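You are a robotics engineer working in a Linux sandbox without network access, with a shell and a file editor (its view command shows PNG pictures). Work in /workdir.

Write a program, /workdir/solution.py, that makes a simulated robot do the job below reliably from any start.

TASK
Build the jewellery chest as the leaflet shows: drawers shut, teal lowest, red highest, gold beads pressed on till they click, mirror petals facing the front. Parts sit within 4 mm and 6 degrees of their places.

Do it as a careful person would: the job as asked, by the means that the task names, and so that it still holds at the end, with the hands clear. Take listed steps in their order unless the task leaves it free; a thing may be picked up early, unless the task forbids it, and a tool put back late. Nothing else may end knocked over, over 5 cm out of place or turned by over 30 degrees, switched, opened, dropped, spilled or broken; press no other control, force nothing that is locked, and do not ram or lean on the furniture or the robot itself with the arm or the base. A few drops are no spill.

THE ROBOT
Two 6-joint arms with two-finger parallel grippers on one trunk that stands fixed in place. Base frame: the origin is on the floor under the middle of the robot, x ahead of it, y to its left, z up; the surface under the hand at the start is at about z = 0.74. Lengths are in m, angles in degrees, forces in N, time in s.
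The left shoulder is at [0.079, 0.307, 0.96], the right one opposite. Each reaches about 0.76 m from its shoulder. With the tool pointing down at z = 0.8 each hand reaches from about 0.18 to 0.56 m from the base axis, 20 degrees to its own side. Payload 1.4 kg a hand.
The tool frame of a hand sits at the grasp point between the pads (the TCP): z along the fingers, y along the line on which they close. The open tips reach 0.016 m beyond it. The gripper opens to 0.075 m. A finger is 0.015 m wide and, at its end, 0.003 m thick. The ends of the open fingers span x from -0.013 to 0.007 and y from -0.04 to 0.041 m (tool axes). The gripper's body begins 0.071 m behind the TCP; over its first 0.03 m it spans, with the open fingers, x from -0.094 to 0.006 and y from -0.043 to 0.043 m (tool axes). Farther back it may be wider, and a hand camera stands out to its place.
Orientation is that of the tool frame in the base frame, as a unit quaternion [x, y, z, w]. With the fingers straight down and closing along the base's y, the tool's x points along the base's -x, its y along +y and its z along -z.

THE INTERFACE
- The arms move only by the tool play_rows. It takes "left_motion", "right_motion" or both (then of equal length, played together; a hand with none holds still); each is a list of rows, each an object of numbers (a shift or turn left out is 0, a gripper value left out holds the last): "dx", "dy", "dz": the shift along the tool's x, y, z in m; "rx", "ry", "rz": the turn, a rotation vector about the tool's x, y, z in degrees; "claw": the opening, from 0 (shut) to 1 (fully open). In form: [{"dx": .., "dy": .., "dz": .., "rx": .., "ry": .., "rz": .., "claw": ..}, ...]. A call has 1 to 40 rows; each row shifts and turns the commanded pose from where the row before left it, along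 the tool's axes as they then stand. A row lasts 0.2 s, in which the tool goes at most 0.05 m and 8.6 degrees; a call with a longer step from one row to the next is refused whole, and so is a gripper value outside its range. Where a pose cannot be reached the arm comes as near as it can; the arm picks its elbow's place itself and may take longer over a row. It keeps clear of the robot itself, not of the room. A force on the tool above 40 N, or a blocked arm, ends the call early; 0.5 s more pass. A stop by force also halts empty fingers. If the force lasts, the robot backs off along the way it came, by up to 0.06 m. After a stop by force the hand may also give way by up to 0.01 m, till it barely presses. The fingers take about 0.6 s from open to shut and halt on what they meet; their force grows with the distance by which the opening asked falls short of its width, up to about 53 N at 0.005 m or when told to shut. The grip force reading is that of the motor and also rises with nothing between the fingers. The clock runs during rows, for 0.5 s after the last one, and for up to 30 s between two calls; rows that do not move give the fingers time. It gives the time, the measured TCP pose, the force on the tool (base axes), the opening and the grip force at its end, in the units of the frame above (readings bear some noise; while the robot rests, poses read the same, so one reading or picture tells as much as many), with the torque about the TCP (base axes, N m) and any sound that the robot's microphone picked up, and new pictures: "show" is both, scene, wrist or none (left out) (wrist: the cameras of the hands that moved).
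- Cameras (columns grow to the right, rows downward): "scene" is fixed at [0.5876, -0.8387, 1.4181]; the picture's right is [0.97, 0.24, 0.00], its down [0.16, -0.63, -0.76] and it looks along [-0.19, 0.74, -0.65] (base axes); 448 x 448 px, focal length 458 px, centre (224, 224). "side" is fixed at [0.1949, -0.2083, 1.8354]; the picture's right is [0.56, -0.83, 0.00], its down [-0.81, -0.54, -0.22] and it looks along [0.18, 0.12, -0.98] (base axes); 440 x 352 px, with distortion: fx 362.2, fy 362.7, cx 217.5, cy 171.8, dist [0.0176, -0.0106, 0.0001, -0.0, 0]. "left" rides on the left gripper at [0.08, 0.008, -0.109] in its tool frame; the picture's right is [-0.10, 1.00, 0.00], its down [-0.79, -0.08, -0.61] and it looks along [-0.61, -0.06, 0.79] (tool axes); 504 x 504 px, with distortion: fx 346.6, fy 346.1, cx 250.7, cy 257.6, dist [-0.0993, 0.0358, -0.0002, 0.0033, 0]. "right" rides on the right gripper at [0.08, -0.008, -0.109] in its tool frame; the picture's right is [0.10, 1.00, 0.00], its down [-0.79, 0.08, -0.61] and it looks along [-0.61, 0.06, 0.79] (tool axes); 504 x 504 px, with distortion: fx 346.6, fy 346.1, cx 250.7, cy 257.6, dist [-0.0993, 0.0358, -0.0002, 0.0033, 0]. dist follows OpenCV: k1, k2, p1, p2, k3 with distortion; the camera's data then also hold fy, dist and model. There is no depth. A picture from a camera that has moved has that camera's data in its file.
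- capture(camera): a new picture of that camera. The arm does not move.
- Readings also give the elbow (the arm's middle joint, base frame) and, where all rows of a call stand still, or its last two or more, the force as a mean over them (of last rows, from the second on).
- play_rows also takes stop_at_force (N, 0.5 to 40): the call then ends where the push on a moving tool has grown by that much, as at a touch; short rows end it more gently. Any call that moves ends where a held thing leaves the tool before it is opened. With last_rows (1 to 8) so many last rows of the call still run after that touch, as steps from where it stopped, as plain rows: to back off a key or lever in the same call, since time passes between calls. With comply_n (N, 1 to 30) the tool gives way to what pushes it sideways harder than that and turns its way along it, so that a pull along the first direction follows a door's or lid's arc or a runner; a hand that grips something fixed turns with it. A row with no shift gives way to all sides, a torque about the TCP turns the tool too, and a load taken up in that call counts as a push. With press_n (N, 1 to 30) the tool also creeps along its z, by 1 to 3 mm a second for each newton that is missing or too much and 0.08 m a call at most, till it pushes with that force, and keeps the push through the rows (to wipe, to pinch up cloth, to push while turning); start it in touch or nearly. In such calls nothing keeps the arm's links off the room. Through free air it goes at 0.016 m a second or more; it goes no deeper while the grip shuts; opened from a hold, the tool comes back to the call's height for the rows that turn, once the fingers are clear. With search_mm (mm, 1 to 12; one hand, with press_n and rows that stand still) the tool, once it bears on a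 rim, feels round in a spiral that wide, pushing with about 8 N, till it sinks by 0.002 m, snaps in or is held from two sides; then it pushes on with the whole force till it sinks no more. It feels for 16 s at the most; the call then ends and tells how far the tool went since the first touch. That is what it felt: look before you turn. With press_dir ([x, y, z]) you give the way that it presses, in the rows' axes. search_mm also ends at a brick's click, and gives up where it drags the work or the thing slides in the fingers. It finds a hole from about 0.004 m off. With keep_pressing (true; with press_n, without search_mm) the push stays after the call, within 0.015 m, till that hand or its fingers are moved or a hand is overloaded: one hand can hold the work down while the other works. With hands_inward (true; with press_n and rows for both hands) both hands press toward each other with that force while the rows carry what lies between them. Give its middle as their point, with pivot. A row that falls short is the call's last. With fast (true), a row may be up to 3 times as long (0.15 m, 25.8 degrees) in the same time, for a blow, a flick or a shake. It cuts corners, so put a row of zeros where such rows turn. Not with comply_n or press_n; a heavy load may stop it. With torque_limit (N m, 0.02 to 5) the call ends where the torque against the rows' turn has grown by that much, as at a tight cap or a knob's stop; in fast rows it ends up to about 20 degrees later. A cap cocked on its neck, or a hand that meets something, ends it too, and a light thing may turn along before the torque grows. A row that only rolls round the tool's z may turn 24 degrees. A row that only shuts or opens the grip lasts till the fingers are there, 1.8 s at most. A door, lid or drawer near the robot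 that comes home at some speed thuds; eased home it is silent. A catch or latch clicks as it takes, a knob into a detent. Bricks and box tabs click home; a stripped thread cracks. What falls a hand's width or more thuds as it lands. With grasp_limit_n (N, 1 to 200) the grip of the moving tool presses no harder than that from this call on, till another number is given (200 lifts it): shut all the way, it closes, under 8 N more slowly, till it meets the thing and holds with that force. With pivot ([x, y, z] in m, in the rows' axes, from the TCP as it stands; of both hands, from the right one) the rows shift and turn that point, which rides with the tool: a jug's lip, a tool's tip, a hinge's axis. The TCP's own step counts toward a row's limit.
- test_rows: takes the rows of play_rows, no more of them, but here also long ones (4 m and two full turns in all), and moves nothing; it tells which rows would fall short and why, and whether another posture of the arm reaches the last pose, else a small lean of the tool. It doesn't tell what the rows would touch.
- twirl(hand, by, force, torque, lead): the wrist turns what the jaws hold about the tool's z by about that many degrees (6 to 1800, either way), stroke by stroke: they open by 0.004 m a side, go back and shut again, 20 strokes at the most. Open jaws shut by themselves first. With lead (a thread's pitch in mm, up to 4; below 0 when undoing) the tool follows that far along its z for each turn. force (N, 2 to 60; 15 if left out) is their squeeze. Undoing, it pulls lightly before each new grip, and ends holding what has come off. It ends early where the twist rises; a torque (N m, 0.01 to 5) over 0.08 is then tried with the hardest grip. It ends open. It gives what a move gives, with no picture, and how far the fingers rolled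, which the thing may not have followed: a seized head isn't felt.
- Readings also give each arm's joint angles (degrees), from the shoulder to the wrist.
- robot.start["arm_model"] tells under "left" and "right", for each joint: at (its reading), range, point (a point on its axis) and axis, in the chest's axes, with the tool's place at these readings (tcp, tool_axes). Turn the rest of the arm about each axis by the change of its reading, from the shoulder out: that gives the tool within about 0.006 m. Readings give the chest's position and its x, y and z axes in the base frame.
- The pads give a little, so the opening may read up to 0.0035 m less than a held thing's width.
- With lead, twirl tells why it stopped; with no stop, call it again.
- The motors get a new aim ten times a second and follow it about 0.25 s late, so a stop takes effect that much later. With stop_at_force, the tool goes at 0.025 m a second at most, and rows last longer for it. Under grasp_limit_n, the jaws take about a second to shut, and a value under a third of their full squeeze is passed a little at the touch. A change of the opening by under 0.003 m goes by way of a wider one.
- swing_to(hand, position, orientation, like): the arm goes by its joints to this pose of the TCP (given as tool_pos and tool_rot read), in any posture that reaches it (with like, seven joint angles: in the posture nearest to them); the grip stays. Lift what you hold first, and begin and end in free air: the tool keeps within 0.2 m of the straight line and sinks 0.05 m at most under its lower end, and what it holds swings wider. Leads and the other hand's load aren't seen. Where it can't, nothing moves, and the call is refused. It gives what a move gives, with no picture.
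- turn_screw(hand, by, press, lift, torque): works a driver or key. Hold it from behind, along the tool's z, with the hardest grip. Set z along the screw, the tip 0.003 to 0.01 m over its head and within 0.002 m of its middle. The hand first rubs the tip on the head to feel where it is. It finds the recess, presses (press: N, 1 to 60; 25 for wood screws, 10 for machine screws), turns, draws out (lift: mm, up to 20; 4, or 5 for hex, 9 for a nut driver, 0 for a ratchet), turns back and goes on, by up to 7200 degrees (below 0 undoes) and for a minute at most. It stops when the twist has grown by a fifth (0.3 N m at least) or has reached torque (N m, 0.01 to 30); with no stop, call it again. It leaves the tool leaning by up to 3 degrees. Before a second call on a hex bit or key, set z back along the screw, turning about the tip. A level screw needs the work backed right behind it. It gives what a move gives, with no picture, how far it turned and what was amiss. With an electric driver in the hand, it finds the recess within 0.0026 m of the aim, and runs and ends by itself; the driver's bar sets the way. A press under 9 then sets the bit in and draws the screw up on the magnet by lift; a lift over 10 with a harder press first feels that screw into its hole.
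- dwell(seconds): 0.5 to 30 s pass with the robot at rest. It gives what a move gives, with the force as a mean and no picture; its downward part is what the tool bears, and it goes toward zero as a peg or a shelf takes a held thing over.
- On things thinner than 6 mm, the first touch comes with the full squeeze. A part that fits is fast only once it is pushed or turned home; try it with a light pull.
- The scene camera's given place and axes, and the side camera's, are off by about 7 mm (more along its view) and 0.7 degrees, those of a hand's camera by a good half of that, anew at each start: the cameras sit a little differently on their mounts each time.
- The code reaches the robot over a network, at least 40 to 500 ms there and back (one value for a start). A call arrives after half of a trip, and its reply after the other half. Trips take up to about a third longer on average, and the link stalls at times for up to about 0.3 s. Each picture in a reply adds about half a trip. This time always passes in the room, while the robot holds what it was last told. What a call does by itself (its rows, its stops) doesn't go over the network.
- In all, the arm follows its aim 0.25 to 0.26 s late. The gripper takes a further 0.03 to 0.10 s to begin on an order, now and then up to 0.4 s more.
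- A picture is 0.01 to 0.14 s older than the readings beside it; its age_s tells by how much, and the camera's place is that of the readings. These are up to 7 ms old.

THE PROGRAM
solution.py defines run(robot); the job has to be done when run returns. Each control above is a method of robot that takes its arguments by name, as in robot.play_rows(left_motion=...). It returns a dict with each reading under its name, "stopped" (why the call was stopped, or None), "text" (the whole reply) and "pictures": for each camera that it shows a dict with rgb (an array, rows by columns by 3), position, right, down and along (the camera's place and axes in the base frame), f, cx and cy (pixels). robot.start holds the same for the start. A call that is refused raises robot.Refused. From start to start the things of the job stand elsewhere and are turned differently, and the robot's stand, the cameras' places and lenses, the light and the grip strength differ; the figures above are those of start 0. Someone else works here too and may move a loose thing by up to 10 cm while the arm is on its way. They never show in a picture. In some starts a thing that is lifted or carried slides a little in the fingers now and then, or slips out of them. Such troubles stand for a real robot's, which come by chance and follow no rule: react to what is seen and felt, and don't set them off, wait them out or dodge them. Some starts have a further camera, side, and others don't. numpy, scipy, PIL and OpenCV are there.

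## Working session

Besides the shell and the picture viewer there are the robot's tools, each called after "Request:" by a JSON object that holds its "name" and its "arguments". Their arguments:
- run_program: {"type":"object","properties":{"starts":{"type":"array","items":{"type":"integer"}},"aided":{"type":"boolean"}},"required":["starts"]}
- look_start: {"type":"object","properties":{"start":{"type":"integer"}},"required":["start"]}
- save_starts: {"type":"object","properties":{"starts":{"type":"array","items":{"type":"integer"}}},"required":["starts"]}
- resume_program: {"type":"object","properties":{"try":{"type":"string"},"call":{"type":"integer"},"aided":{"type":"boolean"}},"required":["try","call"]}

Start 0 reads:
t: 0.0
left_tool_pos: [0.2989, 0.4039, 0.9706]
left_tool_rot: [-0.003, 1.0, 0.007, 0.002]
left_contact_force: [0.0, -0.8, 0.3]
left_wrist_torque: [0.02, 0.03, 0.06]
left_finger_gap: 0.0751
left_finger_force: 0.1
left_joint angles: [-19.8, 6.0, 0.0, 100.4, 73.1, 90.7, -19.4]
left_elbow: [0.1061, 0.3162, 1.2227]
right_tool_pos: [0.3066, -0.2486, 0.9698]
right_tool_rot: [-0.001, 1.0, 0.003, 0.003]
right_contact_force: [0.0, -0.6, -0.6]
right_wrist_torque: [0.01, -0.01, -0.01]
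right_finger_gap: 0.0753
right_finger_force: 0.1
right_joint angles: [9.8, 4.7, 0.0, 102.0, 73.0, 89.7, 9.8]
right_elbow: [0.101, -0.2946, 1.2165]
chest position: [0.0, 0.0, 0.9601]
chest axes: [[1.0, 0.0004, 0.0], [-0.0004, 1.0, 0.0], [0.0, 0.0, 1.0]]
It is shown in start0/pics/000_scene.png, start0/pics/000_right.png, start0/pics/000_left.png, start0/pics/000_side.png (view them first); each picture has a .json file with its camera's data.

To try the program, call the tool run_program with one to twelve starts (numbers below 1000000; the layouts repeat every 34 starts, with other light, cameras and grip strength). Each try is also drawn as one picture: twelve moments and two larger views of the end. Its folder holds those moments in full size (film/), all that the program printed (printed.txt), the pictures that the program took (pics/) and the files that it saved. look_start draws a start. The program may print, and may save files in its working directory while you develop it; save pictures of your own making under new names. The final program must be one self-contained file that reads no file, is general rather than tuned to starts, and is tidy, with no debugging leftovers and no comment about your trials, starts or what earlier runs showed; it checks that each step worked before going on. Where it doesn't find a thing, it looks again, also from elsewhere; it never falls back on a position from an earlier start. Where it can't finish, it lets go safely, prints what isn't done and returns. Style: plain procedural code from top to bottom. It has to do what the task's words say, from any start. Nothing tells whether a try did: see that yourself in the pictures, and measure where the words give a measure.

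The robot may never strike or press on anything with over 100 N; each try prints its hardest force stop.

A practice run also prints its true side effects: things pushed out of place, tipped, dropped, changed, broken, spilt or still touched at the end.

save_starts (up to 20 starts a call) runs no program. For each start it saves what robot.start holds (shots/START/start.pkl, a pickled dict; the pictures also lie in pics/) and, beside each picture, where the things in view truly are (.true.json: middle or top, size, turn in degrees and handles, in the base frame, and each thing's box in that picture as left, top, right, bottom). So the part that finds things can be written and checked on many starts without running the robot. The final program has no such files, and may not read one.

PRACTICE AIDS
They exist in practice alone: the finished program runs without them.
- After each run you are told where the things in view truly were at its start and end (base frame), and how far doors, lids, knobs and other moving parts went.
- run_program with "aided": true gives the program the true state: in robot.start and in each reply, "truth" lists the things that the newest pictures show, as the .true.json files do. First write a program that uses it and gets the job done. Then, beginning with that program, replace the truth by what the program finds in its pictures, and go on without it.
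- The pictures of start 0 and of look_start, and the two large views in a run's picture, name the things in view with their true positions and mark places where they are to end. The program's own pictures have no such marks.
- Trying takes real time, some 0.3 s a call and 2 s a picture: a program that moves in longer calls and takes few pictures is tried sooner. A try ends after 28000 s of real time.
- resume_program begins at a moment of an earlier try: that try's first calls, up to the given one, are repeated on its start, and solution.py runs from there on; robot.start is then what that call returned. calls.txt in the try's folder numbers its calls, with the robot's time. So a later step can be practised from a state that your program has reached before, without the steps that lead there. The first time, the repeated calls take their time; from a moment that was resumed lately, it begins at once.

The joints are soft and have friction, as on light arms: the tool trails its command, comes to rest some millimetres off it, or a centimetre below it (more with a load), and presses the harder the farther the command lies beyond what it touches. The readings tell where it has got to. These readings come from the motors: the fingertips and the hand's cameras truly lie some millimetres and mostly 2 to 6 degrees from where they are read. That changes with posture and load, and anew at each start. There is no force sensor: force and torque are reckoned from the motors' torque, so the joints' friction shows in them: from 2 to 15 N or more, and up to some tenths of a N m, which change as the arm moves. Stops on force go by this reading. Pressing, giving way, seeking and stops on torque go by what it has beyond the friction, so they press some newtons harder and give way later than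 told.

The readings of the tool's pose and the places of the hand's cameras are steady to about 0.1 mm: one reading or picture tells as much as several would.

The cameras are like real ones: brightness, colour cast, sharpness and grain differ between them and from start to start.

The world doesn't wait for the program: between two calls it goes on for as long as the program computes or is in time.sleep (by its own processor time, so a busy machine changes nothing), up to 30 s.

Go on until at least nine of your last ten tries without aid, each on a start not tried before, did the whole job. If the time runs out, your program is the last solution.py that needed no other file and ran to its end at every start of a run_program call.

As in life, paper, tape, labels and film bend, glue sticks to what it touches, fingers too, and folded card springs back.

```bash
cd /workdir; ls -laR . | head -50; cat start0/pics/*.json; nproc; free -g; python3 -V; pip list 2>/dev/null
```

```text
.:
total 16
drwxr-xr-x  4 agent agent 4096 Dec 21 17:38 .
drwxr-xr-x 22 root  root  4096 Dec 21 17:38 ..
drwxr-xr-x  2 agent agent 4096 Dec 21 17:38 pics
drwxr-xr-x  3 agent agent 4096 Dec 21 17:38 start0

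./pics:
total 8
drwxr-xr-x 2 agent agent 4096 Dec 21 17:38 .
drwxr-xr-x 4 agent agent 4096 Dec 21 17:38 ..

./start0:
total 12
drwxr-xr-x 3 agent agent 4096 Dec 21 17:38 .
drwxr-xr-x 4 agent agent 4096 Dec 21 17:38 ..
drwxr-xr-x 2 agent agent 4096 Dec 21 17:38 pics

./start0/pics:
total 1208
drwxr-xr-x 2 agent agent   4096 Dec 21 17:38 .
drwxr-xr-x 3 agent agent   4096 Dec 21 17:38 ..
-rw-r--r-- 1 agent agent    276 Jan  1  1970 000_left.json
-rw-r--r-- 1 agent agent 293119 Jan  1  1970 000_left.png
-rw-r--r-- 1 agent agent    275 Jan  1  1970 000_right.json
-rw-r--r-- 1 agent agent 346438 Jan  1  1970 000_right.png
-rw-r--r-- 1 agent agent    198 Jan  1  1970 000_scene.json
-rw-r--r-- 1 agent agent 305540 Jan  1  1970 000_scene.png
-rw-r--r-- 1 agent agent    274 Jan  1  1970 000_side.json
-rw-r--r-- 1 agent agent 260725 Jan  1  1970 000_side.png
{"position": [0.2185, 0.4089, 1.08], "right": [0.0917, 0.9957, 0.0146], "down": [0.7853, -0.0814, 0.6137], "along": [0.6122, -0.0448, -0.7894], "f": 346.6, "cx": 250.7, "cy": 257.6, "fy": 346.1, "dist": [-0.0993, 0.0358, -0.0002, 0.0033, 0], "model": "radial", "age_s": 0.029}{"position": [0.2253, -0.257, 1.0781], "right": [-0.0975, 0.9952, 0.0063], "down": [0.7838, 0.0729, 0.6167], "along": [0.6134, 0.065, -0.7871], "f": 346.6, "cx": 250.7, "cy": 257.6, "fy": 346.1, "dist": [-0.0993, 0.0358, -0.0002, 0.0033, 0], "model": "radial", "age_s": 0.03}{"position": [0.5876, -0.8387, 1.4181], "right": [0.9699, 0.2435, 0.0], "down": [0.1578, -0.6286, -0.7616], "along": [-0.1855, 0.7386, -0.6481], "f": 458.5, "cx": 224.0, "cy": 224.0, "age_s": 0.078}{"position": [0.1949, -0.2083, 1.8354], "right": [0.5558, -0.8313, 0.0], "down": [-0.8108, -0.542, -0.2209], "along": [0.1837, 0.1228, -0.9753], "f": 362.2, "cx": 217.5, "cy": 171.8, "fy": 362.7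, "dist": [0.0176, -0.0106, 0.0001, -0.0, 0], "model": "radial", "age_s": 0.066}2
               total        used        free      shared  buff/cache   available
Mem:               3           0           3           0           0           3
Swap:              0           0           0
Python 3.13.15
```

View /workdir/start0/pics/000_scene.png

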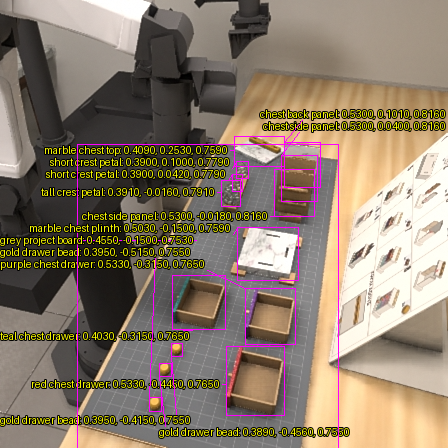

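View /workdir/start0/pics/000_right.png

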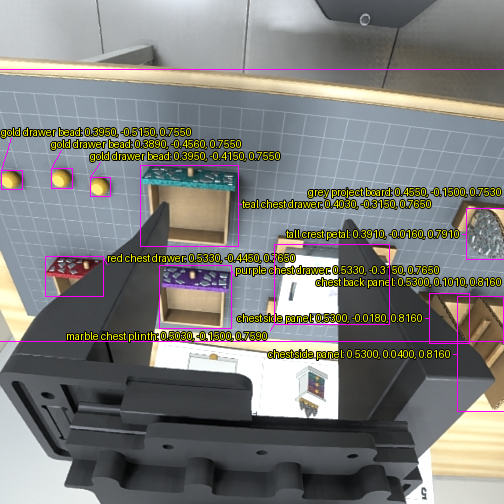

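View /workdir/start0/pics/000_left.png

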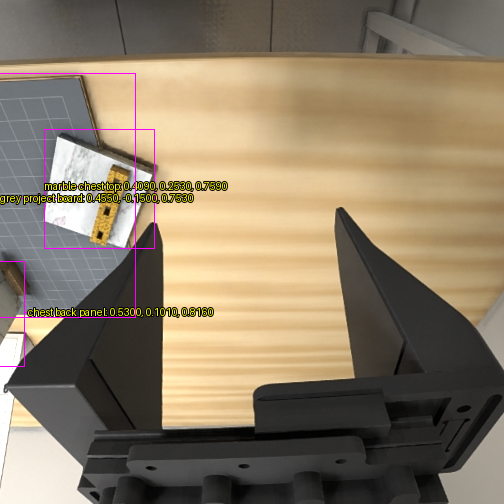

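View /workdir/start0/pics/000_side.png

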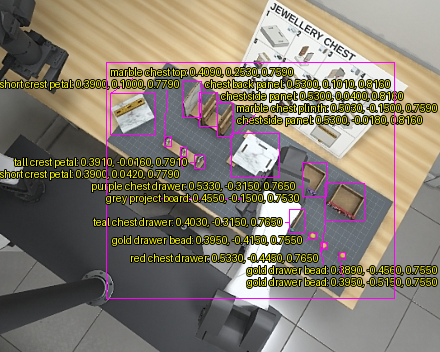

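Request:
{"name": "save_starts", "arguments": {"starts": [0,1,2,3,4,5,6,7,8,9,10,11,12,13,14,15,16,17,18,19]}}

```text
shots/0: start.pkl, pics/000_scene.true.json, pics/000_right.true.json, pics/000_left.true.json, pics/000_side.true.json
shots/1: start.pkl, pics/000_scene.true.json, pics/000_right.true.json, pics/000_left.true.json, pics/000_side.true.json
shots/2: start.pkl, pics/000_scene.true.json, pics/000_right.true.json, pics/000_left.true.json, pics/000_side.true.json
shots/3: start.pkl, pics/000_scene.true.json, pics/000_right.true.json, pics/000_left.true.json, pics/000_side.true.json
shots/4: start.pkl, pics/000_scene.true.json, pics/000_right.true.json, pics/000_left.true.json, pics/000_side.true.json
shots/5: start.pkl, pics/000_scene.true.json, pics/000_right.true.json, pics/000_left.true.json, pics/000_side.true.json
shots/6: start.pkl, pics/000_scene.true.json, pics/000_right.true.json, pics/000_left.true.json, pics/000_side.true.json
shots/7: start.pkl, pics/000_scene.true.json, pics/000_right.true.json, pics/000_left.true.json, pics/000_side.true.json
shots/8: start.pkl, pics/000_scene.true.json, pics/000_right.true.json, pics/000_left.true.json, pics/000_side.true.json
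shots/9: start.pkl, pics/000_scene.true.json, pics/000_right.true.json, pics/000_left.true.json, pics/000_side.true.json
shots/10: start.pkl, pics/000_scene.true.json, pics/000_right.true.json, pics/000_left.true.json, pics/000_side.true.json
shots/11: start.pkl, pics/000_scene.true.json, pics/000_right.true.json, pics/000_left.true.json, pics/000_side.true.json
shots/12: start.pkl, pics/000_scene.true.json, pics/000_right.true.json, pics/000_left.true.json, pics/000_side.true.json
shots/13: start.pkl, pics/000_scene.true.json, pics/000_right.true.json, pics/000_left.true.json, pics/000_side.true.json
shots/14: start.pkl, pics/000_scene.true.json, pics/000_right.true.json, pics/000_left.true.json, pics/000_side.true.json
shots/15: start.pkl, pics/000_scene.true.json, pics/000_right.true.json, pics/000_left.true.json, pics/000_side.true.json
shots/16: start.pkl, pics/000_scene.true.json, pics/000_right.true.json, pics/000_left.true.json, pics/000_side.true.json
shots/17: start.pkl, pics/000_scene.true.json, pics/000_right.true.json, pics/000_left.true.json, pics/000_side.true.json
shots/18: start.pkl, pics/000_scene.true.json, pics/000_right.true.json, pics/000_left.true.json, pics/000_side.true.json
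shots/19: start.pkl, pics/000_scene.true.json, pics/000_right.true.json, pics/000_left.true.json, pics/000_side.true.json
```

```bash
cd /workdir; ls -R shots | head -40; cat shots/0/pics/*scene.true.json; python3 -c "
import pickle
d=pickle.load(open('shots/0/start.pkl','rb'))
for k,v in d.items():
    if k!='pictures': print(k,':',v)
for k,v in d['pictures'].items(): print(k,{a:(b if a!='rgb' else b.shape) for a,b in v.items()})
"
```

```text
shots:
0
1
10
11
12
13
14
15
16
17
18
19
2
3
4
5
6
7
8
9

shots/0:
pics
start.pkl

shots/0/pics:
000_left.json
000_left.png
000_left.true.json
000_right.json
000_right.png
000_right.true.json
000_scene.json
000_scene.png
000_scene.true.json
000_side.json
000_side.png
000_side.true.json

{"time_s": 0.0, "things": [{"name": "chest side panel", "centre": [0.53, -0.018, 0.816], "size": [0.076, 0.012, 0.13], "yaw": 0.0, "tilt": 0, "foot_top_z": [0.751, 0.881], "box": [274, 169, 314, 216]}, {"name": "chest side panel", "centre": [0.53, 0.04, 0.816], "size": [0.076, 0.012, 0.13], "yaw": 0.0, "tilt": 0, "foot_top_z": [0.751, 0.881], "box": [281, 155, 317, 201]}, {"name": "chest back panel", "centre": [0.53, 0.101, 0.816], "size": [0.081, 0.005, 0.13], "yaw": 0.0, "tilt": 0, "foot_top_z": [0.751, 0.881], "box": [284, 142, 320, 187]}, {"name": "marble chest top", "centre": [0.409, 0.253, 0.759], "size": [0.11, 0.094, 0.022], "yaw": -28.0, "tilt": 0, "foot_top_z": [0.748, 0.77], "box": [234, 136, 284, 166]}, {"name": "teal chest drawer", "centre": [0.403, -0.315, 0.765], "size": [0.09, 0.033, 0.081], "yaw": -90.0, "tilt": 90, "foot_top_z": [0.748, 0.781], "box": [172, 275, 225, 329]}, {"name": "purple chest drawer", "centre": [0.533, -0.315, 0.765], "size": [0.09, 0.033, 0.081], "yaw": -90.0, "tilt": 90, "foot_top_z": [0.748, 0.781], "box":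 [245, 288, 295, 344]}, {"name": "red chest drawer", "centre": [0.533, -0.445, 0.765], "size": [0.09, 0.033, 0.081], "yaw": -90.0, "tilt": 90, "foot_top_z": [0.748, 0.781], "box": [226, 346, 284, 415]}, {"name": "tall crest petal", "centre": [0.391, -0.016, 0.791], "size": [0.043, 0.007, 0.08], "yaw": 0.0, "tilt": 1, "foot_top_z": [0.75, 0.831], "box": [221, 180, 240, 206]}, {"name": "short crest petal", "centre": [0.39, 0.042, 0.779], "size": [0.028, 0.007, 0.056], "yaw": 0.0, "tilt": 0, "foot_top_z": [0.751, 0.807], "box": [232, 174, 242, 191]}, {"name": "short crest petal", "centre": [0.39, 0.1, 0.779], "size": [0.028, 0.007, 0.056], "yaw": 0.0, "tilt": 0, "foot_top_z": [0.751, 0.807], "box": [236, 161, 248, 178]}, {"name": "gold drawer bead", "centre": [0.395, -0.415, 0.755], "size": [0.018, 0.018, 0.015], "yaw": -90.0, "tilt": 0, "foot_top_z": [0.748, 0.763], "box": [171, 343, 182, 356]}, {"name": "gold drawer bead", "centre": [0.389, -0.456, 0.755], "size": [0.018, 0.018, 0.015], "yaw": -72.0, "tilt": 0, "foot_top_z": [0.748, 0.763], "box": [159, 363, 171, 376]}, {"name": "gold drawer bead", "centre": [0.395, -0.515, 0.755], "size": [0.018, 0.018, 0.015], "yaw": -90.0, "tilt": 0, "foot_top_z": [0.748, 0.763], "box": [149, 397, 161, 411]}, {"name": "grey project board", "centre": [0.455, -0.15, 0.753], "size": [0.84, 0.33, 0.026], "yaw": -90.0, "tilt": 0, "foot_top_z": [0.74, 0.766], "box": [77, 144, 338, 448]}, {"name": "marble chest plinth", "centre": [0.503, -0.15, 0.759], "size": [0.116, 0.104, 0.022], "yaw": -90.0, "tilt": 0, "foot_top_z": [0.748, 0.77], "box": [237, 227, 298, 280]}]}stopped : None
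text : t: 0.0
left_tool_pos: [0.2989, 0.4039, 0.9706]
left_tool_rot: [-0.003, 1.0, 0.007, 0.002]
left_contact_force: [0.0, -0.8, 0.3]
left_wrist_torque: [0.02, 0.03, 0.06]
left_finger_gap: 0.0751
left_finger_force: 0.1
left_joint angles: [-19.8, 6.0, 0.0, 100.4, 73.1, 90.7, -19.4]
left_elbow: [0.1061, 0.3162, 1.2227]
right_tool_pos: [0.3066, -0.2486, 0.9698]
right_tool_rot: [-0.001, 1.0, 0.003, 0.003]
right_contact_force: [0.0, -0.6, -0.6]
right_wrist_torque: [0.01, -0.01, -0.01]
right_finger_gap: 0.0753
right_finger_force: 0.1
right_joint angles: [9.8, 4.7, 0.0, 102.0, 73.0, 89.7, 9.8]
right_elbow: [0.101, -0.2946, 1.2165]
chest position: [0.0, 0.0, 0.9601]
chest axes: [[1.0, 0.0004, 0.0], [-0.0004, 1.0, 0.0], [0.0, 0.0, 1.0]]
t : 0.0
left_tool_pos : [0.2989, 0.4039, 0.9706]
left_tool_rot : [-0.003, 1.0, 0.007, 0.002]
left_contact_force : [0.0, -0.8, 0.3]
left_wrist_torque : [0.02, 0.03, 0.06]
left_finger_gap : 0.0751
left_finger_force : 0.1
left_joint angles : [-19.8, 6.0, 0.0, 100.4, 73.1, 90.7, -19.4]
left_elbow : [0.1061, 0.3162, 1.2227]
right_tool_pos : [0.3066, -0.2486, 0.9698]
right_tool_rot : [-0.001, 1.0, 0.003, 0.003]
right_contact_force : [0.0, -0.6, -0.6]
right_wrist_torque : [0.01, -0.01, -0.01]
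right_finger_gap : 0.0753
right_finger_force : 0.1
right_joint angles : [9.8, 4.7, 0.0, 102.0, 73.0, 89.7, 9.8]
right_elbow : [0.101, -0.2946, 1.2165]
chest position : [0.0, 0.0, 0.9601]
chest axes : [[1.0, 0.0004, 0.0], [-0.0004, 1.0, 0.0], [0.0, 0.0, 1.0]]
arm_model : {'left': {'at': [-19.75, 6.03, 0.0, 100.4, 73.13, 90.73, -19.39], 'range': [[-148.0, 173.0], [-88.0, 118.0], [0.0, 0.0], [2.0, 175.0], [-88.0, 88.0], [2.0, 178.0], [-118.0, 118.0]], 'point': [[0.06, 0.3, -0.0409], [0.0788, 0.3067, 0.0], [0.0788, 0.3067, 0.0], [0.1049, 0.3161, 0.2625], [0.3421, 0.4013, 0.2508], [0.3798, 0.4148, 0.1771], [0.3427, 0.402, 0.1415]], 'axis': [[0.0, 0.0, -1.0], [-0.3379, 0.9412, 0.0], [0.0, 0.0, 0.0], [-0.3379, 0.9412, 0.0], [-0.3379, 0.9412, 0.0], [0.9411, 0.3379, 0.0077], [-0.003, -0.0146, 0.9999]], 'slides': [False, False, False, False, False, False, False], 'tcp': [0.2991, 0.4036, 0.0104], 'tool_axes': [[-1.0, -0.0064, -0.003], [-0.0064, 0.9999, 0.0146], [0.003, 0.0146, -0.9999]]}, 'right': {'at': [9.83, 4.69, 0.0, 101.97, 73.02, 89.66, 9.8], 'range': [[-148.0, 173.0], [-88.0, 118.0], [0.0, 0.0], [2.0, 175.0], [-88.0, 88.0], [2.0, 178.0], [-118.0, 118.0]], 'point': [[0.06, -0.3, -0.0409], [0.0797, -0.2966, 0.0], [0.0797, -0.2966, 0.0], [0.101, -0.2929, 0.2631], [0.3492, -0.2499, 0.2504], [0.3885, -0.2431, 0.1766], [0.3498, -0.2496, 0.1411]], 'axis': [[0.0, 0.0, 1.0], [-0.1708, 0.9853, 0.0], [0.0, 0.0, 0.0], [-0.1708, 0.9853, 0.0], [-0.1708, 0.9853, 0.0], [-0.9853, -0.1708, -0.0056], [0.0045, 0.0068, -1.0]], 'slides': [False, False, False, False, False, False, False], 'tcp': [0.3064, -0.2487, 0.0099], 'tool_axes': [[-1.0, -0.0006, -0.0045], [-0.0007, 1.0, 0.0068], [0.0045, 0.0068, -1.0]]}}
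scene {'position': array([ 0.5876, -0.8387,  1.4181]), 'right': array([0.9699, 0.2435, 0.    ]), 'down': array([ 0.1578, -0.6286, -0.7616]), 'along': array([-0.1855,  0.7386, -0.6481]), 'f': 458.5, 'cx': 224.0, 'cy': 224.0, 'age_s': 0.078, 'rgb': (448, 448, 3)}
right {'position': array([ 0.2253, -0.257 ,  1.0781]), 'right': array([-0.0975,  0.9952,  0.0063]), 'down': array([0.7838, 0.0729, 0.6167]), 'along': array([ 0.6134,  0.065 , -0.7871]), 'f': 346.6, 'cx': 250.7, 'cy': 257.6, 'fy': 346.1, 'dist': array([-0.0993,  0.0358, -0.0002,  0.0033,  0.    ]), 'model': 'radial', 'age_s': 0.03, 'rgb': (504, 504, 3)}
left {'position': array([0.2185, 0.4089, 1.08  ]), 'right': array([0.0917, 0.9957, 0.0146]), 'down': array([ 0.7853, -0.0814,  0.6137]), 'along': array([ 0.6122, -0.0448, -0.7894]), 'f': 346.6, 'cx': 250.7, 'cy': 257.6, 'fy': 346.1, 'dist': array([-0.0993,  0.0358, -0.0002,  0.0033,  0.    ]), 'model': 'radial', 'age_s': 0.029, 'rgb': (504, 504, 3)}
side {'position': array([ 0.1949, -0.2083,  1.8354]), 'right': array([ 0.5558, -0.8313,  0.    ]), 'down': array([-0.8108, -0.542 , -0.2209]), 'along': array([ 0.1837,  0.1228, -0.9753]), 'f': 362.2, 'cx': 217.5, 'cy': 171.8, 'fy': 362.7, 'dist': array([ 0.0176, -0.0106,  0.0001, -0.    ,  0.    ]), 'model': 'radial', 'age_s': 0.066, 'rgb': (352, 440, 3)}
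```

```bash
cd /workdir; mkdir -p tmp; cat > tools.py <<'E'
import pickle, json, numpy as np, cv2
from PIL import Image
def load(s):
    return pickle.load(open(f'/workdir/shots/{s}/start.pkl','rb'))
def truth(s):
    T={}
    import glob
    out=[]
    for f in sorted(glob.glob(f'/workdir/shots/{s}/pics/*.true.json')):
        for t in json.load(open(f))['things']:
            if not any(o['name']==t['name'] and o['centre']==t['centre'] for o in out): out.append(t)
    return out
def up(im,k,interp=cv2.INTER_CUBIC):
    return cv2.resize(im,None,fx=k,fy=k,interpolation=interp)
def save(im,name):
    Image.fromarray(im).save('/workdir/tmp/'+name)
E
python3 -c "
from tools import *
d=load(0)
for c in d['pictures']: save(up(d['pictures'][c]['rgb'],2.5),f's0_{c}.png')
for s in range(20):
    d=load(s)
    print('---',s,list(d['pictures']),d['left_tool_pos'],d['right_tool_pos'],d['chest position'],d['chest axes'][0])
    for t in sorted(truth(s),key=lambda t:t['name']):
        if s<6 or 'board' in t['name'] or 'plinth' in t['name'] or 'top' in t['name']: print('  ',t['name'],t['centre'],t['size'],t['yaw'],t['tilt'],t['foot_top_z'])
"
```

```text
--- 0 ['scene', 'right', 'left', 'side'] [0.2989, 0.4039, 0.9706] [0.3066, -0.2486, 0.9698] [0.0, 0.0, 0.9601] [1.0, 0.0004, 0.0]
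   chest back panel [0.53, 0.101, 0.816] [0.081, 0.005, 0.13] 0.0 0 [0.751, 0.881]
   chest side panel [0.53, -0.018, 0.816] [0.076, 0.012, 0.13] 0.0 0 [0.751, 0.881]
   chest side panel [0.53, 0.04, 0.816] [0.076, 0.012, 0.13] 0.0 0 [0.751, 0.881]
   gold drawer bead [0.395, -0.415, 0.755] [0.018, 0.018, 0.015] -90.0 0 [0.748, 0.763]
   gold drawer bead [0.389, -0.456, 0.755] [0.018, 0.018, 0.015] -72.0 0 [0.748, 0.763]
   gold drawer bead [0.395, -0.515, 0.755] [0.018, 0.018, 0.015] -90.0 0 [0.748, 0.763]
   grey project board [0.455, -0.15, 0.753] [0.84, 0.33, 0.026] -90.0 0 [0.74, 0.766]
   marble chest plinth [0.503, -0.15, 0.759] [0.116, 0.104, 0.022] -90.0 0 [0.748, 0.77]
   marble chest top [0.409, 0.253, 0.759] [0.11, 0.094, 0.022] -28.0 0 [0.748, 0.77]
   purple chest drawer [0.533, -0.315, 0.765] [0.09, 0.033, 0.081] -90.0 90 [0.748, 0.781]
   red chest drawer [0.533, -0.445, 0.765] [0.09, 0.033, 0.081] -90.0 90 [0.748, 0.781]
   short crest petal [0.39, 0.042, 0.779] [0.028, 0.007, 0.056] 0.0 0 [0.751, 0.807]
   short crest petal [0.39, 0.1, 0.779] [0.028, 0.007, 0.056] 0.0 0 [0.751, 0.807]
   tall crest petal [0.391, -0.016, 0.791] [0.043, 0.007, 0.08] 0.0 1 [0.75, 0.831]
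   teal chest drawer [0.403, -0.315, 0.765] [0.09, 0.033, 0.081] -90.0 90 [0.748, 0.781]
--- 1 ['scene', 'right', 'left', 'side'] [0.2696, 0.0391, 0.9704] [0.3233, -0.2261, 1.0294] [0.0, -0.0, 0.9599] [1.0, 0.0, 0.0]
   chest back panel [0.48, 0.151, 0.816] [0.081, 0.005, 0.13] 0.0 0 [0.751, 0.881]
   chest side panel [0.48, 0.031, 0.816] [0.076, 0.012, 0.13] 0.0 0 [0.751, 0.881]
   chest side panel [0.48, 0.089, 0.816] [0.076, 0.012, 0.13] 0.0 0 [0.751, 0.881]
   gold drawer bead [0.345, -0.365, 0.755] [0.018, 0.018, 0.015] -90.0 0 [0.748, 0.763]
   gold drawer bead [0.345, -0.415, 0.755] [0.018, 0.018, 0.015] -90.0 0 [0.748, 0.763]
   gold drawer bead [0.345, -0.465, 0.755] [0.018, 0.018, 0.015] -90.0 0 [0.748, 0.763]
   grey project board [0.405, -0.1, 0.753] [0.84, 0.33, 0.026] -90.0 0 [0.74, 0.766]
   marble chest plinth [0.453, -0.1, 0.759] [0.116, 0.104, 0.022] -90.0 0 [0.748, 0.77]
   marble chest top [0.372, 0.259, 0.759] [0.11, 0.094, 0.022] -20.0 0 [0.748, 0.77]
   purple chest drawer [0.483, -0.265, 0.765] [0.09, 0.033, 0.081] -90.0 90 [0.748, 0.781]
   red chest drawer [0.483, -0.395, 0.765] [0.09, 0.033, 0.081] -90.0 90 [0.748, 0.781]
   short crest petal [0.34, 0.092, 0.779] [0.028, 0.007, 0.056] 0.0 0 [0.751, 0.807]
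   short crest petal [0.34, 0.15, 0.779] [0.028, 0.007, 0.056] 0.0 0 [0.751, 0.807]
   tall crest petal [0.341, 0.034, 0.791] [0.043, 0.007, 0.08] 0.0 1 [0.75, 0.831]
   teal chest drawer [0.353, -0.265, 0.765] [0.09, 0.033, 0.081] -90.0 90 [0.748, 0.781]
--- 2 ['scene', 'right', 'left', 'side'] [0.2857, 0.4264, 0.967] [0.3217, -0.2268, 0.9697] [0.0004, -0.0, 0.9601] [1.0, 0.0, 0.0]
   chest back panel [0.53, 0.151, 0.816] [0.081, 0.005, 0.13] 0.0 0 [0.751, 0.881]
   chest side panel [0.53, 0.031, 0.816] [0.076, 0.012, 0.13] 0.0 0 [0.751, 0.881]
   chest side panel [0.53, 0.089, 0.816] [0.076, 0.012, 0.13] 0.0 0 [0.751, 0.881]
   gold drawer bead [0.395, -0.365, 0.755] [0.018, 0.018, 0.015] -90.0 0 [0.748, 0.763]
   gold drawer bead [0.395, -0.415, 0.755] [0.018, 0.018, 0.015] -90.0 0 [0.748, 0.763]
   gold drawer bead [0.38, -0.446, 0.755] [0.018, 0.018, 0.015] 0.0 0 [0.748, 0.763]
   grey project board [0.455, -0.1, 0.753] [0.84, 0.33, 0.026] -90.0 0 [0.74, 0.766]
   marble chest plinth [0.503, -0.1, 0.759] [0.116, 0.104, 0.022] -90.0 0 [0.748, 0.77]
   marble chest top [0.501, 0.281, 0.759] [0.11, 0.094, 0.022] -125.0 0 [0.748, 0.77]
   purple chest drawer [0.533, -0.265, 0.765] [0.09, 0.033, 0.081] -90.0 90 [0.748, 0.781]
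   red chest drawer [0.533, -0.395, 0.765] [0.09, 0.033, 0.081] -90.0 90 [0.748, 0.781]
   short crest petal [0.39, 0.092, 0.779] [0.028, 0.007, 0.056] 0.0 0 [0.751, 0.807]
   short crest petal [0.39, 0.15, 0.779] [0.028, 0.007, 0.056] 0.0 0 [0.751, 0.807]
   tall crest petal [0.391, 0.034, 0.791] [0.043, 0.007, 0.08] 0.0 1 [0.75, 0.831]
   teal chest drawer [0.403, -0.265, 0.765] [0.09, 0.033, 0.081] -90.0 90 [0.748, 0.781]
--- 3 ['scene', 'right', 'left', 'side'] [0.2856, 0.4251, 0.9686] [0.3344, -0.2094, 0.97] [-0.0001, 0.0, 0.96] [1.0, 0.0, 0.0]
   chest back panel [0.53, 0.151, 0.816] [0.081, 0.005, 0.13] 0.0 0 [0.751, 0.881]
   chest leaflet [0.747, -0.142, 0.873] [0.42, 0.193, 0.265] -87.0 0 [0.74, 1.005]
   chest side panel [0.53, 0.031, 0.816] [0.076, 0.012, 0.13] 0.0 0 [0.751, 0.881]
   chest side panel [0.53, 0.089, 0.816] [0.076, 0.012, 0.13] 0.0 0 [0.751, 0.881]
   gold drawer bead [0.385, -0.357, 0.755] [0.018, 0.018, 0.015] 89.0 0 [0.748, 0.763]
   gold drawer bead [0.395, -0.415, 0.755] [0.018, 0.018, 0.015] -90.0 0 [0.748, 0.763]
   gold drawer bead [0.395, -0.465, 0.755] [0.018, 0.018, 0.015] -90.0 0 [0.748, 0.763]
   grey project board [0.455, -0.1, 0.753] [0.84, 0.33, 0.026] -90.0 0 [0.74, 0.766]
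   marble chest plinth [0.503, -0.1, 0.759] [0.116, 0.104, 0.022] -90.0 0 [0.748, 0.77]
   marble chest top [0.567, 0.28, 0.759] [0.11, 0.094, 0.022] 142.0 0 [0.748, 0.77]
   purple chest drawer [0.533, -0.265, 0.765] [0.09, 0.033, 0.081] -90.0 90 [0.748, 0.781]
   red chest drawer [0.533, -0.395, 0.765] [0.09, 0.033, 0.081] -90.0 90 [0.748, 0.781]
   short crest petal [0.39, 0.092, 0.779] [0.028, 0.007, 0.056] 0.0 0 [0.751, 0.807]
   short crest petal [0.39, 0.15, 0.779] [0.028, 0.007, 0.056] 0.0 0 [0.751, 0.807]
   tall crest petal [0.391, 0.034, 0.791] [0.043, 0.007, 0.08] 0.0 1 [0.75, 0.831]
   teal chest drawer [0.403, -0.265, 0.765] [0.09, 0.033, 0.081] -90.0 90 [0.748, 0.781]
--- 4 ['scene', 'right', 'left', 'side'] [0.2974, 0.4046, 0.969] [0.3038, -0.2859, 1.0317] [-0.0001, 0.0, 0.9599] [1.0, 0.0, 0.0]
   chest back panel [0.58, 0.101, 0.816] [0.081, 0.005, 0.13] 0.0 0 [0.751, 0.881]
   chest side panel [0.58, -0.019, 0.816] [0.076, 0.012, 0.13] 0.0 0 [0.751, 0.881]
   chest side panel [0.58, 0.039, 0.816] [0.076, 0.012, 0.13] 0.0 0 [0.751, 0.881]
   gold drawer bead [0.445, -0.415, 0.755] [0.018, 0.018, 0.015] -90.0 0 [0.748, 0.763]
   gold drawer bead [0.445, -0.465, 0.755] [0.018, 0.018, 0.015] -90.0 0 [0.748, 0.763]
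   gold drawer bead [0.445, -0.515, 0.755] [0.018, 0.018, 0.015] -90.0 0 [0.748, 0.763]
   grey project board [0.505, -0.15, 0.753] [0.84, 0.33, 0.026] -90.0 0 [0.74, 0.766]
   marble chest plinth [0.553, -0.15, 0.759] [0.116, 0.104, 0.022] -90.0 0 [0.748, 0.77]
   marble chest top [0.428, 0.206, 0.759] [0.11, 0.094, 0.022] 27.0 0 [0.748, 0.77]
   purple chest drawer [0.583, -0.315, 0.765] [0.09, 0.033, 0.081] -90.0 90 [0.748, 0.781]
   red chest drawer [0.583, -0.445, 0.765] [0.09, 0.033, 0.081] -90.0 90 [0.748, 0.781]
   short crest petal [0.44, 0.042, 0.779] [0.028, 0.007, 0.056] 0.0 0 [0.751, 0.807]
   short crest petal [0.44, 0.1, 0.779] [0.028, 0.007, 0.056] 0.0 0 [0.751, 0.807]
   tall crest petal [0.441, -0.016, 0.791] [0.043, 0.007, 0.08] 0.0 1 [0.75, 0.831]
   teal chest drawer [0.453, -0.315, 0.765] [0.09, 0.033, 0.081] -90.0 90 [0.748, 0.781]
--- 5 ['scene', 'right', 'left', 'side'] [0.2868, 0.4267, 0.9676] [0.3654, -0.223, 0.9694] [0.0002, -0.0001, 0.96] [1.0, 0.0, 0.0]
   chest back panel [0.53, 0.151, 0.816] [0.081, 0.005, 0.13] 0.0 0 [0.751, 0.881]
   chest side panel [0.53, 0.031, 0.816] [0.076, 0.012, 0.13] 0.0 0 [0.751, 0.881]
   chest side panel [0.53, 0.089, 0.816] [0.076, 0.012, 0.13] 0.0 0 [0.751, 0.881]
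   gold drawer bead [0.395, -0.365, 0.755] [0.018, 0.018, 0.015] -90.0 0 [0.748, 0.763]
   gold drawer bead [0.395, -0.415, 0.755] [0.018, 0.018, 0.015] -90.0 0 [0.748, 0.763]
   gold drawer bead [0.395, -0.465, 0.755] [0.018, 0.018, 0.015] -90.0 0 [0.748, 0.763]
   grey project board [0.455, -0.1, 0.753] [0.84, 0.33, 0.026] -90.0 0 [0.74, 0.766]
   marble chest plinth [0.503, -0.1, 0.759] [0.116, 0.104, 0.022] -90.0 0 [0.748, 0.77]
   marble chest top [0.516, 0.289, 0.759] [0.11, 0.094, 0.022] 94.0 0 [0.748, 0.77]
   purple chest drawer [0.533, -0.265, 0.765] [0.09, 0.033, 0.081] -90.0 90 [0.748, 0.781]
   red chest drawer [0.533, -0.395, 0.765] [0.09, 0.033, 0.081] -90.0 90 [0.748, 0.781]
   short crest petal [0.39, 0.092, 0.779] [0.028, 0.007, 0.056] 0.0 0 [0.751, 0.807]
   short crest petal [0.39, 0.15, 0.779] [0.028, 0.007, 0.056] 0.0 0 [0.751, 0.807]
   tall crest petal [0.391, 0.034, 0.791] [0.043, 0.007, 0.08] 0.0 1 [0.75, 0.831]
   teal chest drawer [0.403, -0.265, 0.765] [0.09, 0.033, 0.081] -90.0 90 [0.748, 0.781]
--- 6 ['scene', 'right', 'left', 'side'] [0.3039, 0.3895, 0.9682] [0.2849, -0.2725, 1.0147] [0.0001, 0.0001, 0.9601] [1.0, 0.0, 0.0]
   grey project board [0.405, -0.15, 0.753] [0.84, 0.33, 0.026] -90.0 0 [0.74, 0.766]
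   marble chest plinth [0.453, -0.15, 0.759] [0.116, 0.104, 0.022] -90.0 0 [0.748, 0.77]
   marble chest top [0.381, 0.193, 0.759] [0.11, 0.094, 0.022] 45.0 0 [0.748, 0.77]
--- 7 ['scene', 'right', 'left', 'side'] [0.3086, 0.1262, 1.0069] [0.2505, -0.1071, 1.0196] [-0.0002, 0.0, 0.9599] [1.0, 0.0004, 0.0]
   grey project board [0.455, -0.05, 0.753] [0.84, 0.33, 0.026] -90.0 0 [0.74, 0.766]
   marble chest plinth [0.503, -0.05, 0.759] [0.116, 0.104, 0.022] -90.0 0 [0.748, 0.77]
   marble chest top [0.431, 0.351, 0.759] [0.11, 0.094, 0.022] -118.0 0 [0.748, 0.77]
--- 8 ['scene', 'right', 'left', 'side'] [0.2709, 0.4509, 0.9675] [0.2949, -0.1568, 1.0028] [0.0001, -0.0, 0.96] [1.0, 0.0, 0.0]
   grey project board [0.455, -0.05, 0.753] [0.84, 0.33, 0.026] -90.0 0 [0.74, 0.766]
   marble chest plinth [0.503, -0.05, 0.759] [0.116, 0.104, 0.022] -90.0 0 [0.748, 0.77]
   marble chest top [0.49, 0.364, 0.759] [0.11, 0.094, 0.022] 26.0 0 [0.748, 0.77]
--- 9 ['scene', 'right', 'left', 'side'] [0.2979, 0.407, 0.9689] [0.3204, -0.2303, 1.0125] [0.0, -0.0003, 0.96] [1.0, 0.0, 0.0]
   grey project board [0.455, -0.15, 0.753] [0.84, 0.33, 0.026] -90.0 0 [0.74, 0.766]
   marble chest plinth [0.503, -0.15, 0.759] [0.116, 0.104, 0.022] -90.0 0 [0.748, 0.77]
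   marble chest top [0.495, 0.278, 0.758] [0.11, 0.094, 0.022] 98.0 7 [0.74, 0.777]
--- 10 ['scene', 'right', 'left', 'side'] [0.2978, 0.1501, 1.0044] [0.3093, -0.1267, 0.9697] [0.0, 0.0002, 0.9602] [1.0, 0.0004, 0.0]
   grey project board [0.505, 0.0, 0.753] [0.84, 0.33, 0.026] -90.0 0 [0.74, 0.766]
   marble chest plinth [0.553, 0.0, 0.759] [0.116, 0.104, 0.022] -90.0 0 [0.748, 0.77]
   marble chest top [0.545, 0.364, 0.759] [0.11, 0.094, 0.022] -104.0 0 [0.748, 0.77]
--- 11 ['scene', 'right', 'left', 'side'] [0.3013, 0.4021, 0.9688] [0.2921, -0.2653, 0.9981] [0.0, -0.0, 0.9599] [1.0, 0.0, 0.0]
   grey project board [0.455, -0.15, 0.753] [0.84, 0.33, 0.026] -90.0 0 [0.74, 0.766]
   marble chest plinth [0.503, -0.15, 0.759] [0.116, 0.104, 0.022] -90.0 0 [0.748, 0.77]
   marble chest top [0.457, 0.212, 0.759] [0.11, 0.094, 0.022] -32.0 0 [0.748, 0.77]
--- 12 ['scene', 'right', 'left', 'side'] [0.2225, 0.5007, 1.0102] [0.2902, -0.4152, 0.9951] [-0.0, -0.0001, 0.9599] [1.0, 0.0004, 0.0]
   marble chest top [0.417, 0.435, 0.759] [0.11, 0.094, 0.022] -28.0 0 [0.748, 0.77]
--- 13 ['scene', 'right', 'left', 'side'] [0.2711, 0.4491, 1.0127] [0.2968, -0.1534, 0.9701] [-0.0, -0.0001, 0.96] [1.0, 0.0004, 0.0]
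   grey project board [0.455, -0.05, 0.753] [0.84, 0.33, 0.026] -90.0 0 [0.74, 0.766]
   marble chest plinth [0.503, -0.05, 0.759] [0.116, 0.104, 0.022] -90.0 0 [0.748, 0.77]
   marble chest top [0.478, 0.347, 0.759] [0.11, 0.094, 0.022] -25.0 0 [0.748, 0.77]
--- 14 ['scene', 'right', 'left', 'side'] [0.3181, 0.105, 0.97] [0.3678, -0.1977, 0.9694] [-0.0, 0.0, 0.9601] [1.0, 0.0, 0.0]
   grey project board [0.455, -0.05, 0.753] [0.84, 0.33, 0.026] -90.0 0 [0.74, 0.766]
   marble chest plinth [0.503, -0.05, 0.759] [0.116, 0.104, 0.022] -90.0 0 [0.748, 0.77]
   marble chest top [0.514, 0.291, 0.759] [0.11, 0.094, 0.022] -90.0 0 [0.748, 0.77]
--- 15 ['scene', 'right', 'left', 'side'] [0.2874, 0.4261, 1.0056] [0.2328, -0.4962, 0.9689] [0.0002, -0.0001, 0.9599] [1.0, 0.0, 0.0]
   marble chest top [0.51, 0.283, 0.759] [0.11, 0.094, 0.022] -77.0 0 [0.748, 0.77]
--- 16 ['scene', 'right', 'left', 'side'] [0.317, 0.1038, 0.9699] [0.3004, -0.1424, 1.01] [-0.0, -0.0001, 0.9599] [1.0, 0.0, 0.0]
   grey project board [0.455, -0.05, 0.753] [0.84, 0.33, 0.026] -90.0 0 [0.74, 0.766]
   marble chest plinth [0.503, -0.05, 0.759] [0.116, 0.104, 0.022] -90.0 0 [0.748, 0.77]
   marble chest top [0.456, 0.369, 0.759] [0.11, 0.094, 0.022] -107.0 0 [0.748, 0.77]
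--- 17 ['scene', 'right', 'left', 'side'] [0.3426, 0.1977, 0.9696] [0.3209, -0.0924, 0.9698] [-0.0, 0.0, 0.9599] [1.0, 0.0, 0.0]
   grey project board [0.455, 0.0, 0.753] [0.84, 0.33, 0.026] -90.0 0 [0.74, 0.766]
   marble chest plinth [0.503, 0.0, 0.759] [0.116, 0.104, 0.022] -90.0 0 [0.748, 0.77]
   marble chest top [0.361, 0.359, 0.759] [0.11, 0.094, 0.022] -53.0 0 [0.748, 0.77]
--- 18 ['scene', 'right', 'left', 'side'] [0.3124, 0.1185, 0.9707] [0.3215, -0.0892, 0.9695] [0.0, 0.0001, 0.96] [1.0, 0.0, 0.0]
   grey project board [0.455, 0.0, 0.753] [0.84, 0.33, 0.026] -90.0 0 [0.74, 0.766]
   marble chest plinth [0.503, 0.0, 0.759] [0.116, 0.104, 0.022] -90.0 0 [0.748, 0.77]
   marble chest top [0.521, 0.436, 0.758] [0.11, 0.094, 0.022] -164.0 6 [0.74, 0.775]
--- 19 ['scene', 'right', 'left', 'side'] [0.3009, 0.3945, 0.9677] [0.2856, -0.2721, 1.0304] [0.0001, 0.0001, 0.9597] [1.0, 0.0, 0.0]
   grey project board [0.405, -0.15, 0.753] [0.84, 0.33, 0.026] -90.0 0 [0.74, 0.766]
   marble chest plinth [0.453, -0.15, 0.759] [0.116, 0.104, 0.022] -90.0 0 [0.748, 0.77]
   marble chest top [0.531, 0.2, 0.759] [0.11, 0.094, 0.022] 179.0 0 [0.748, 0.77]
```

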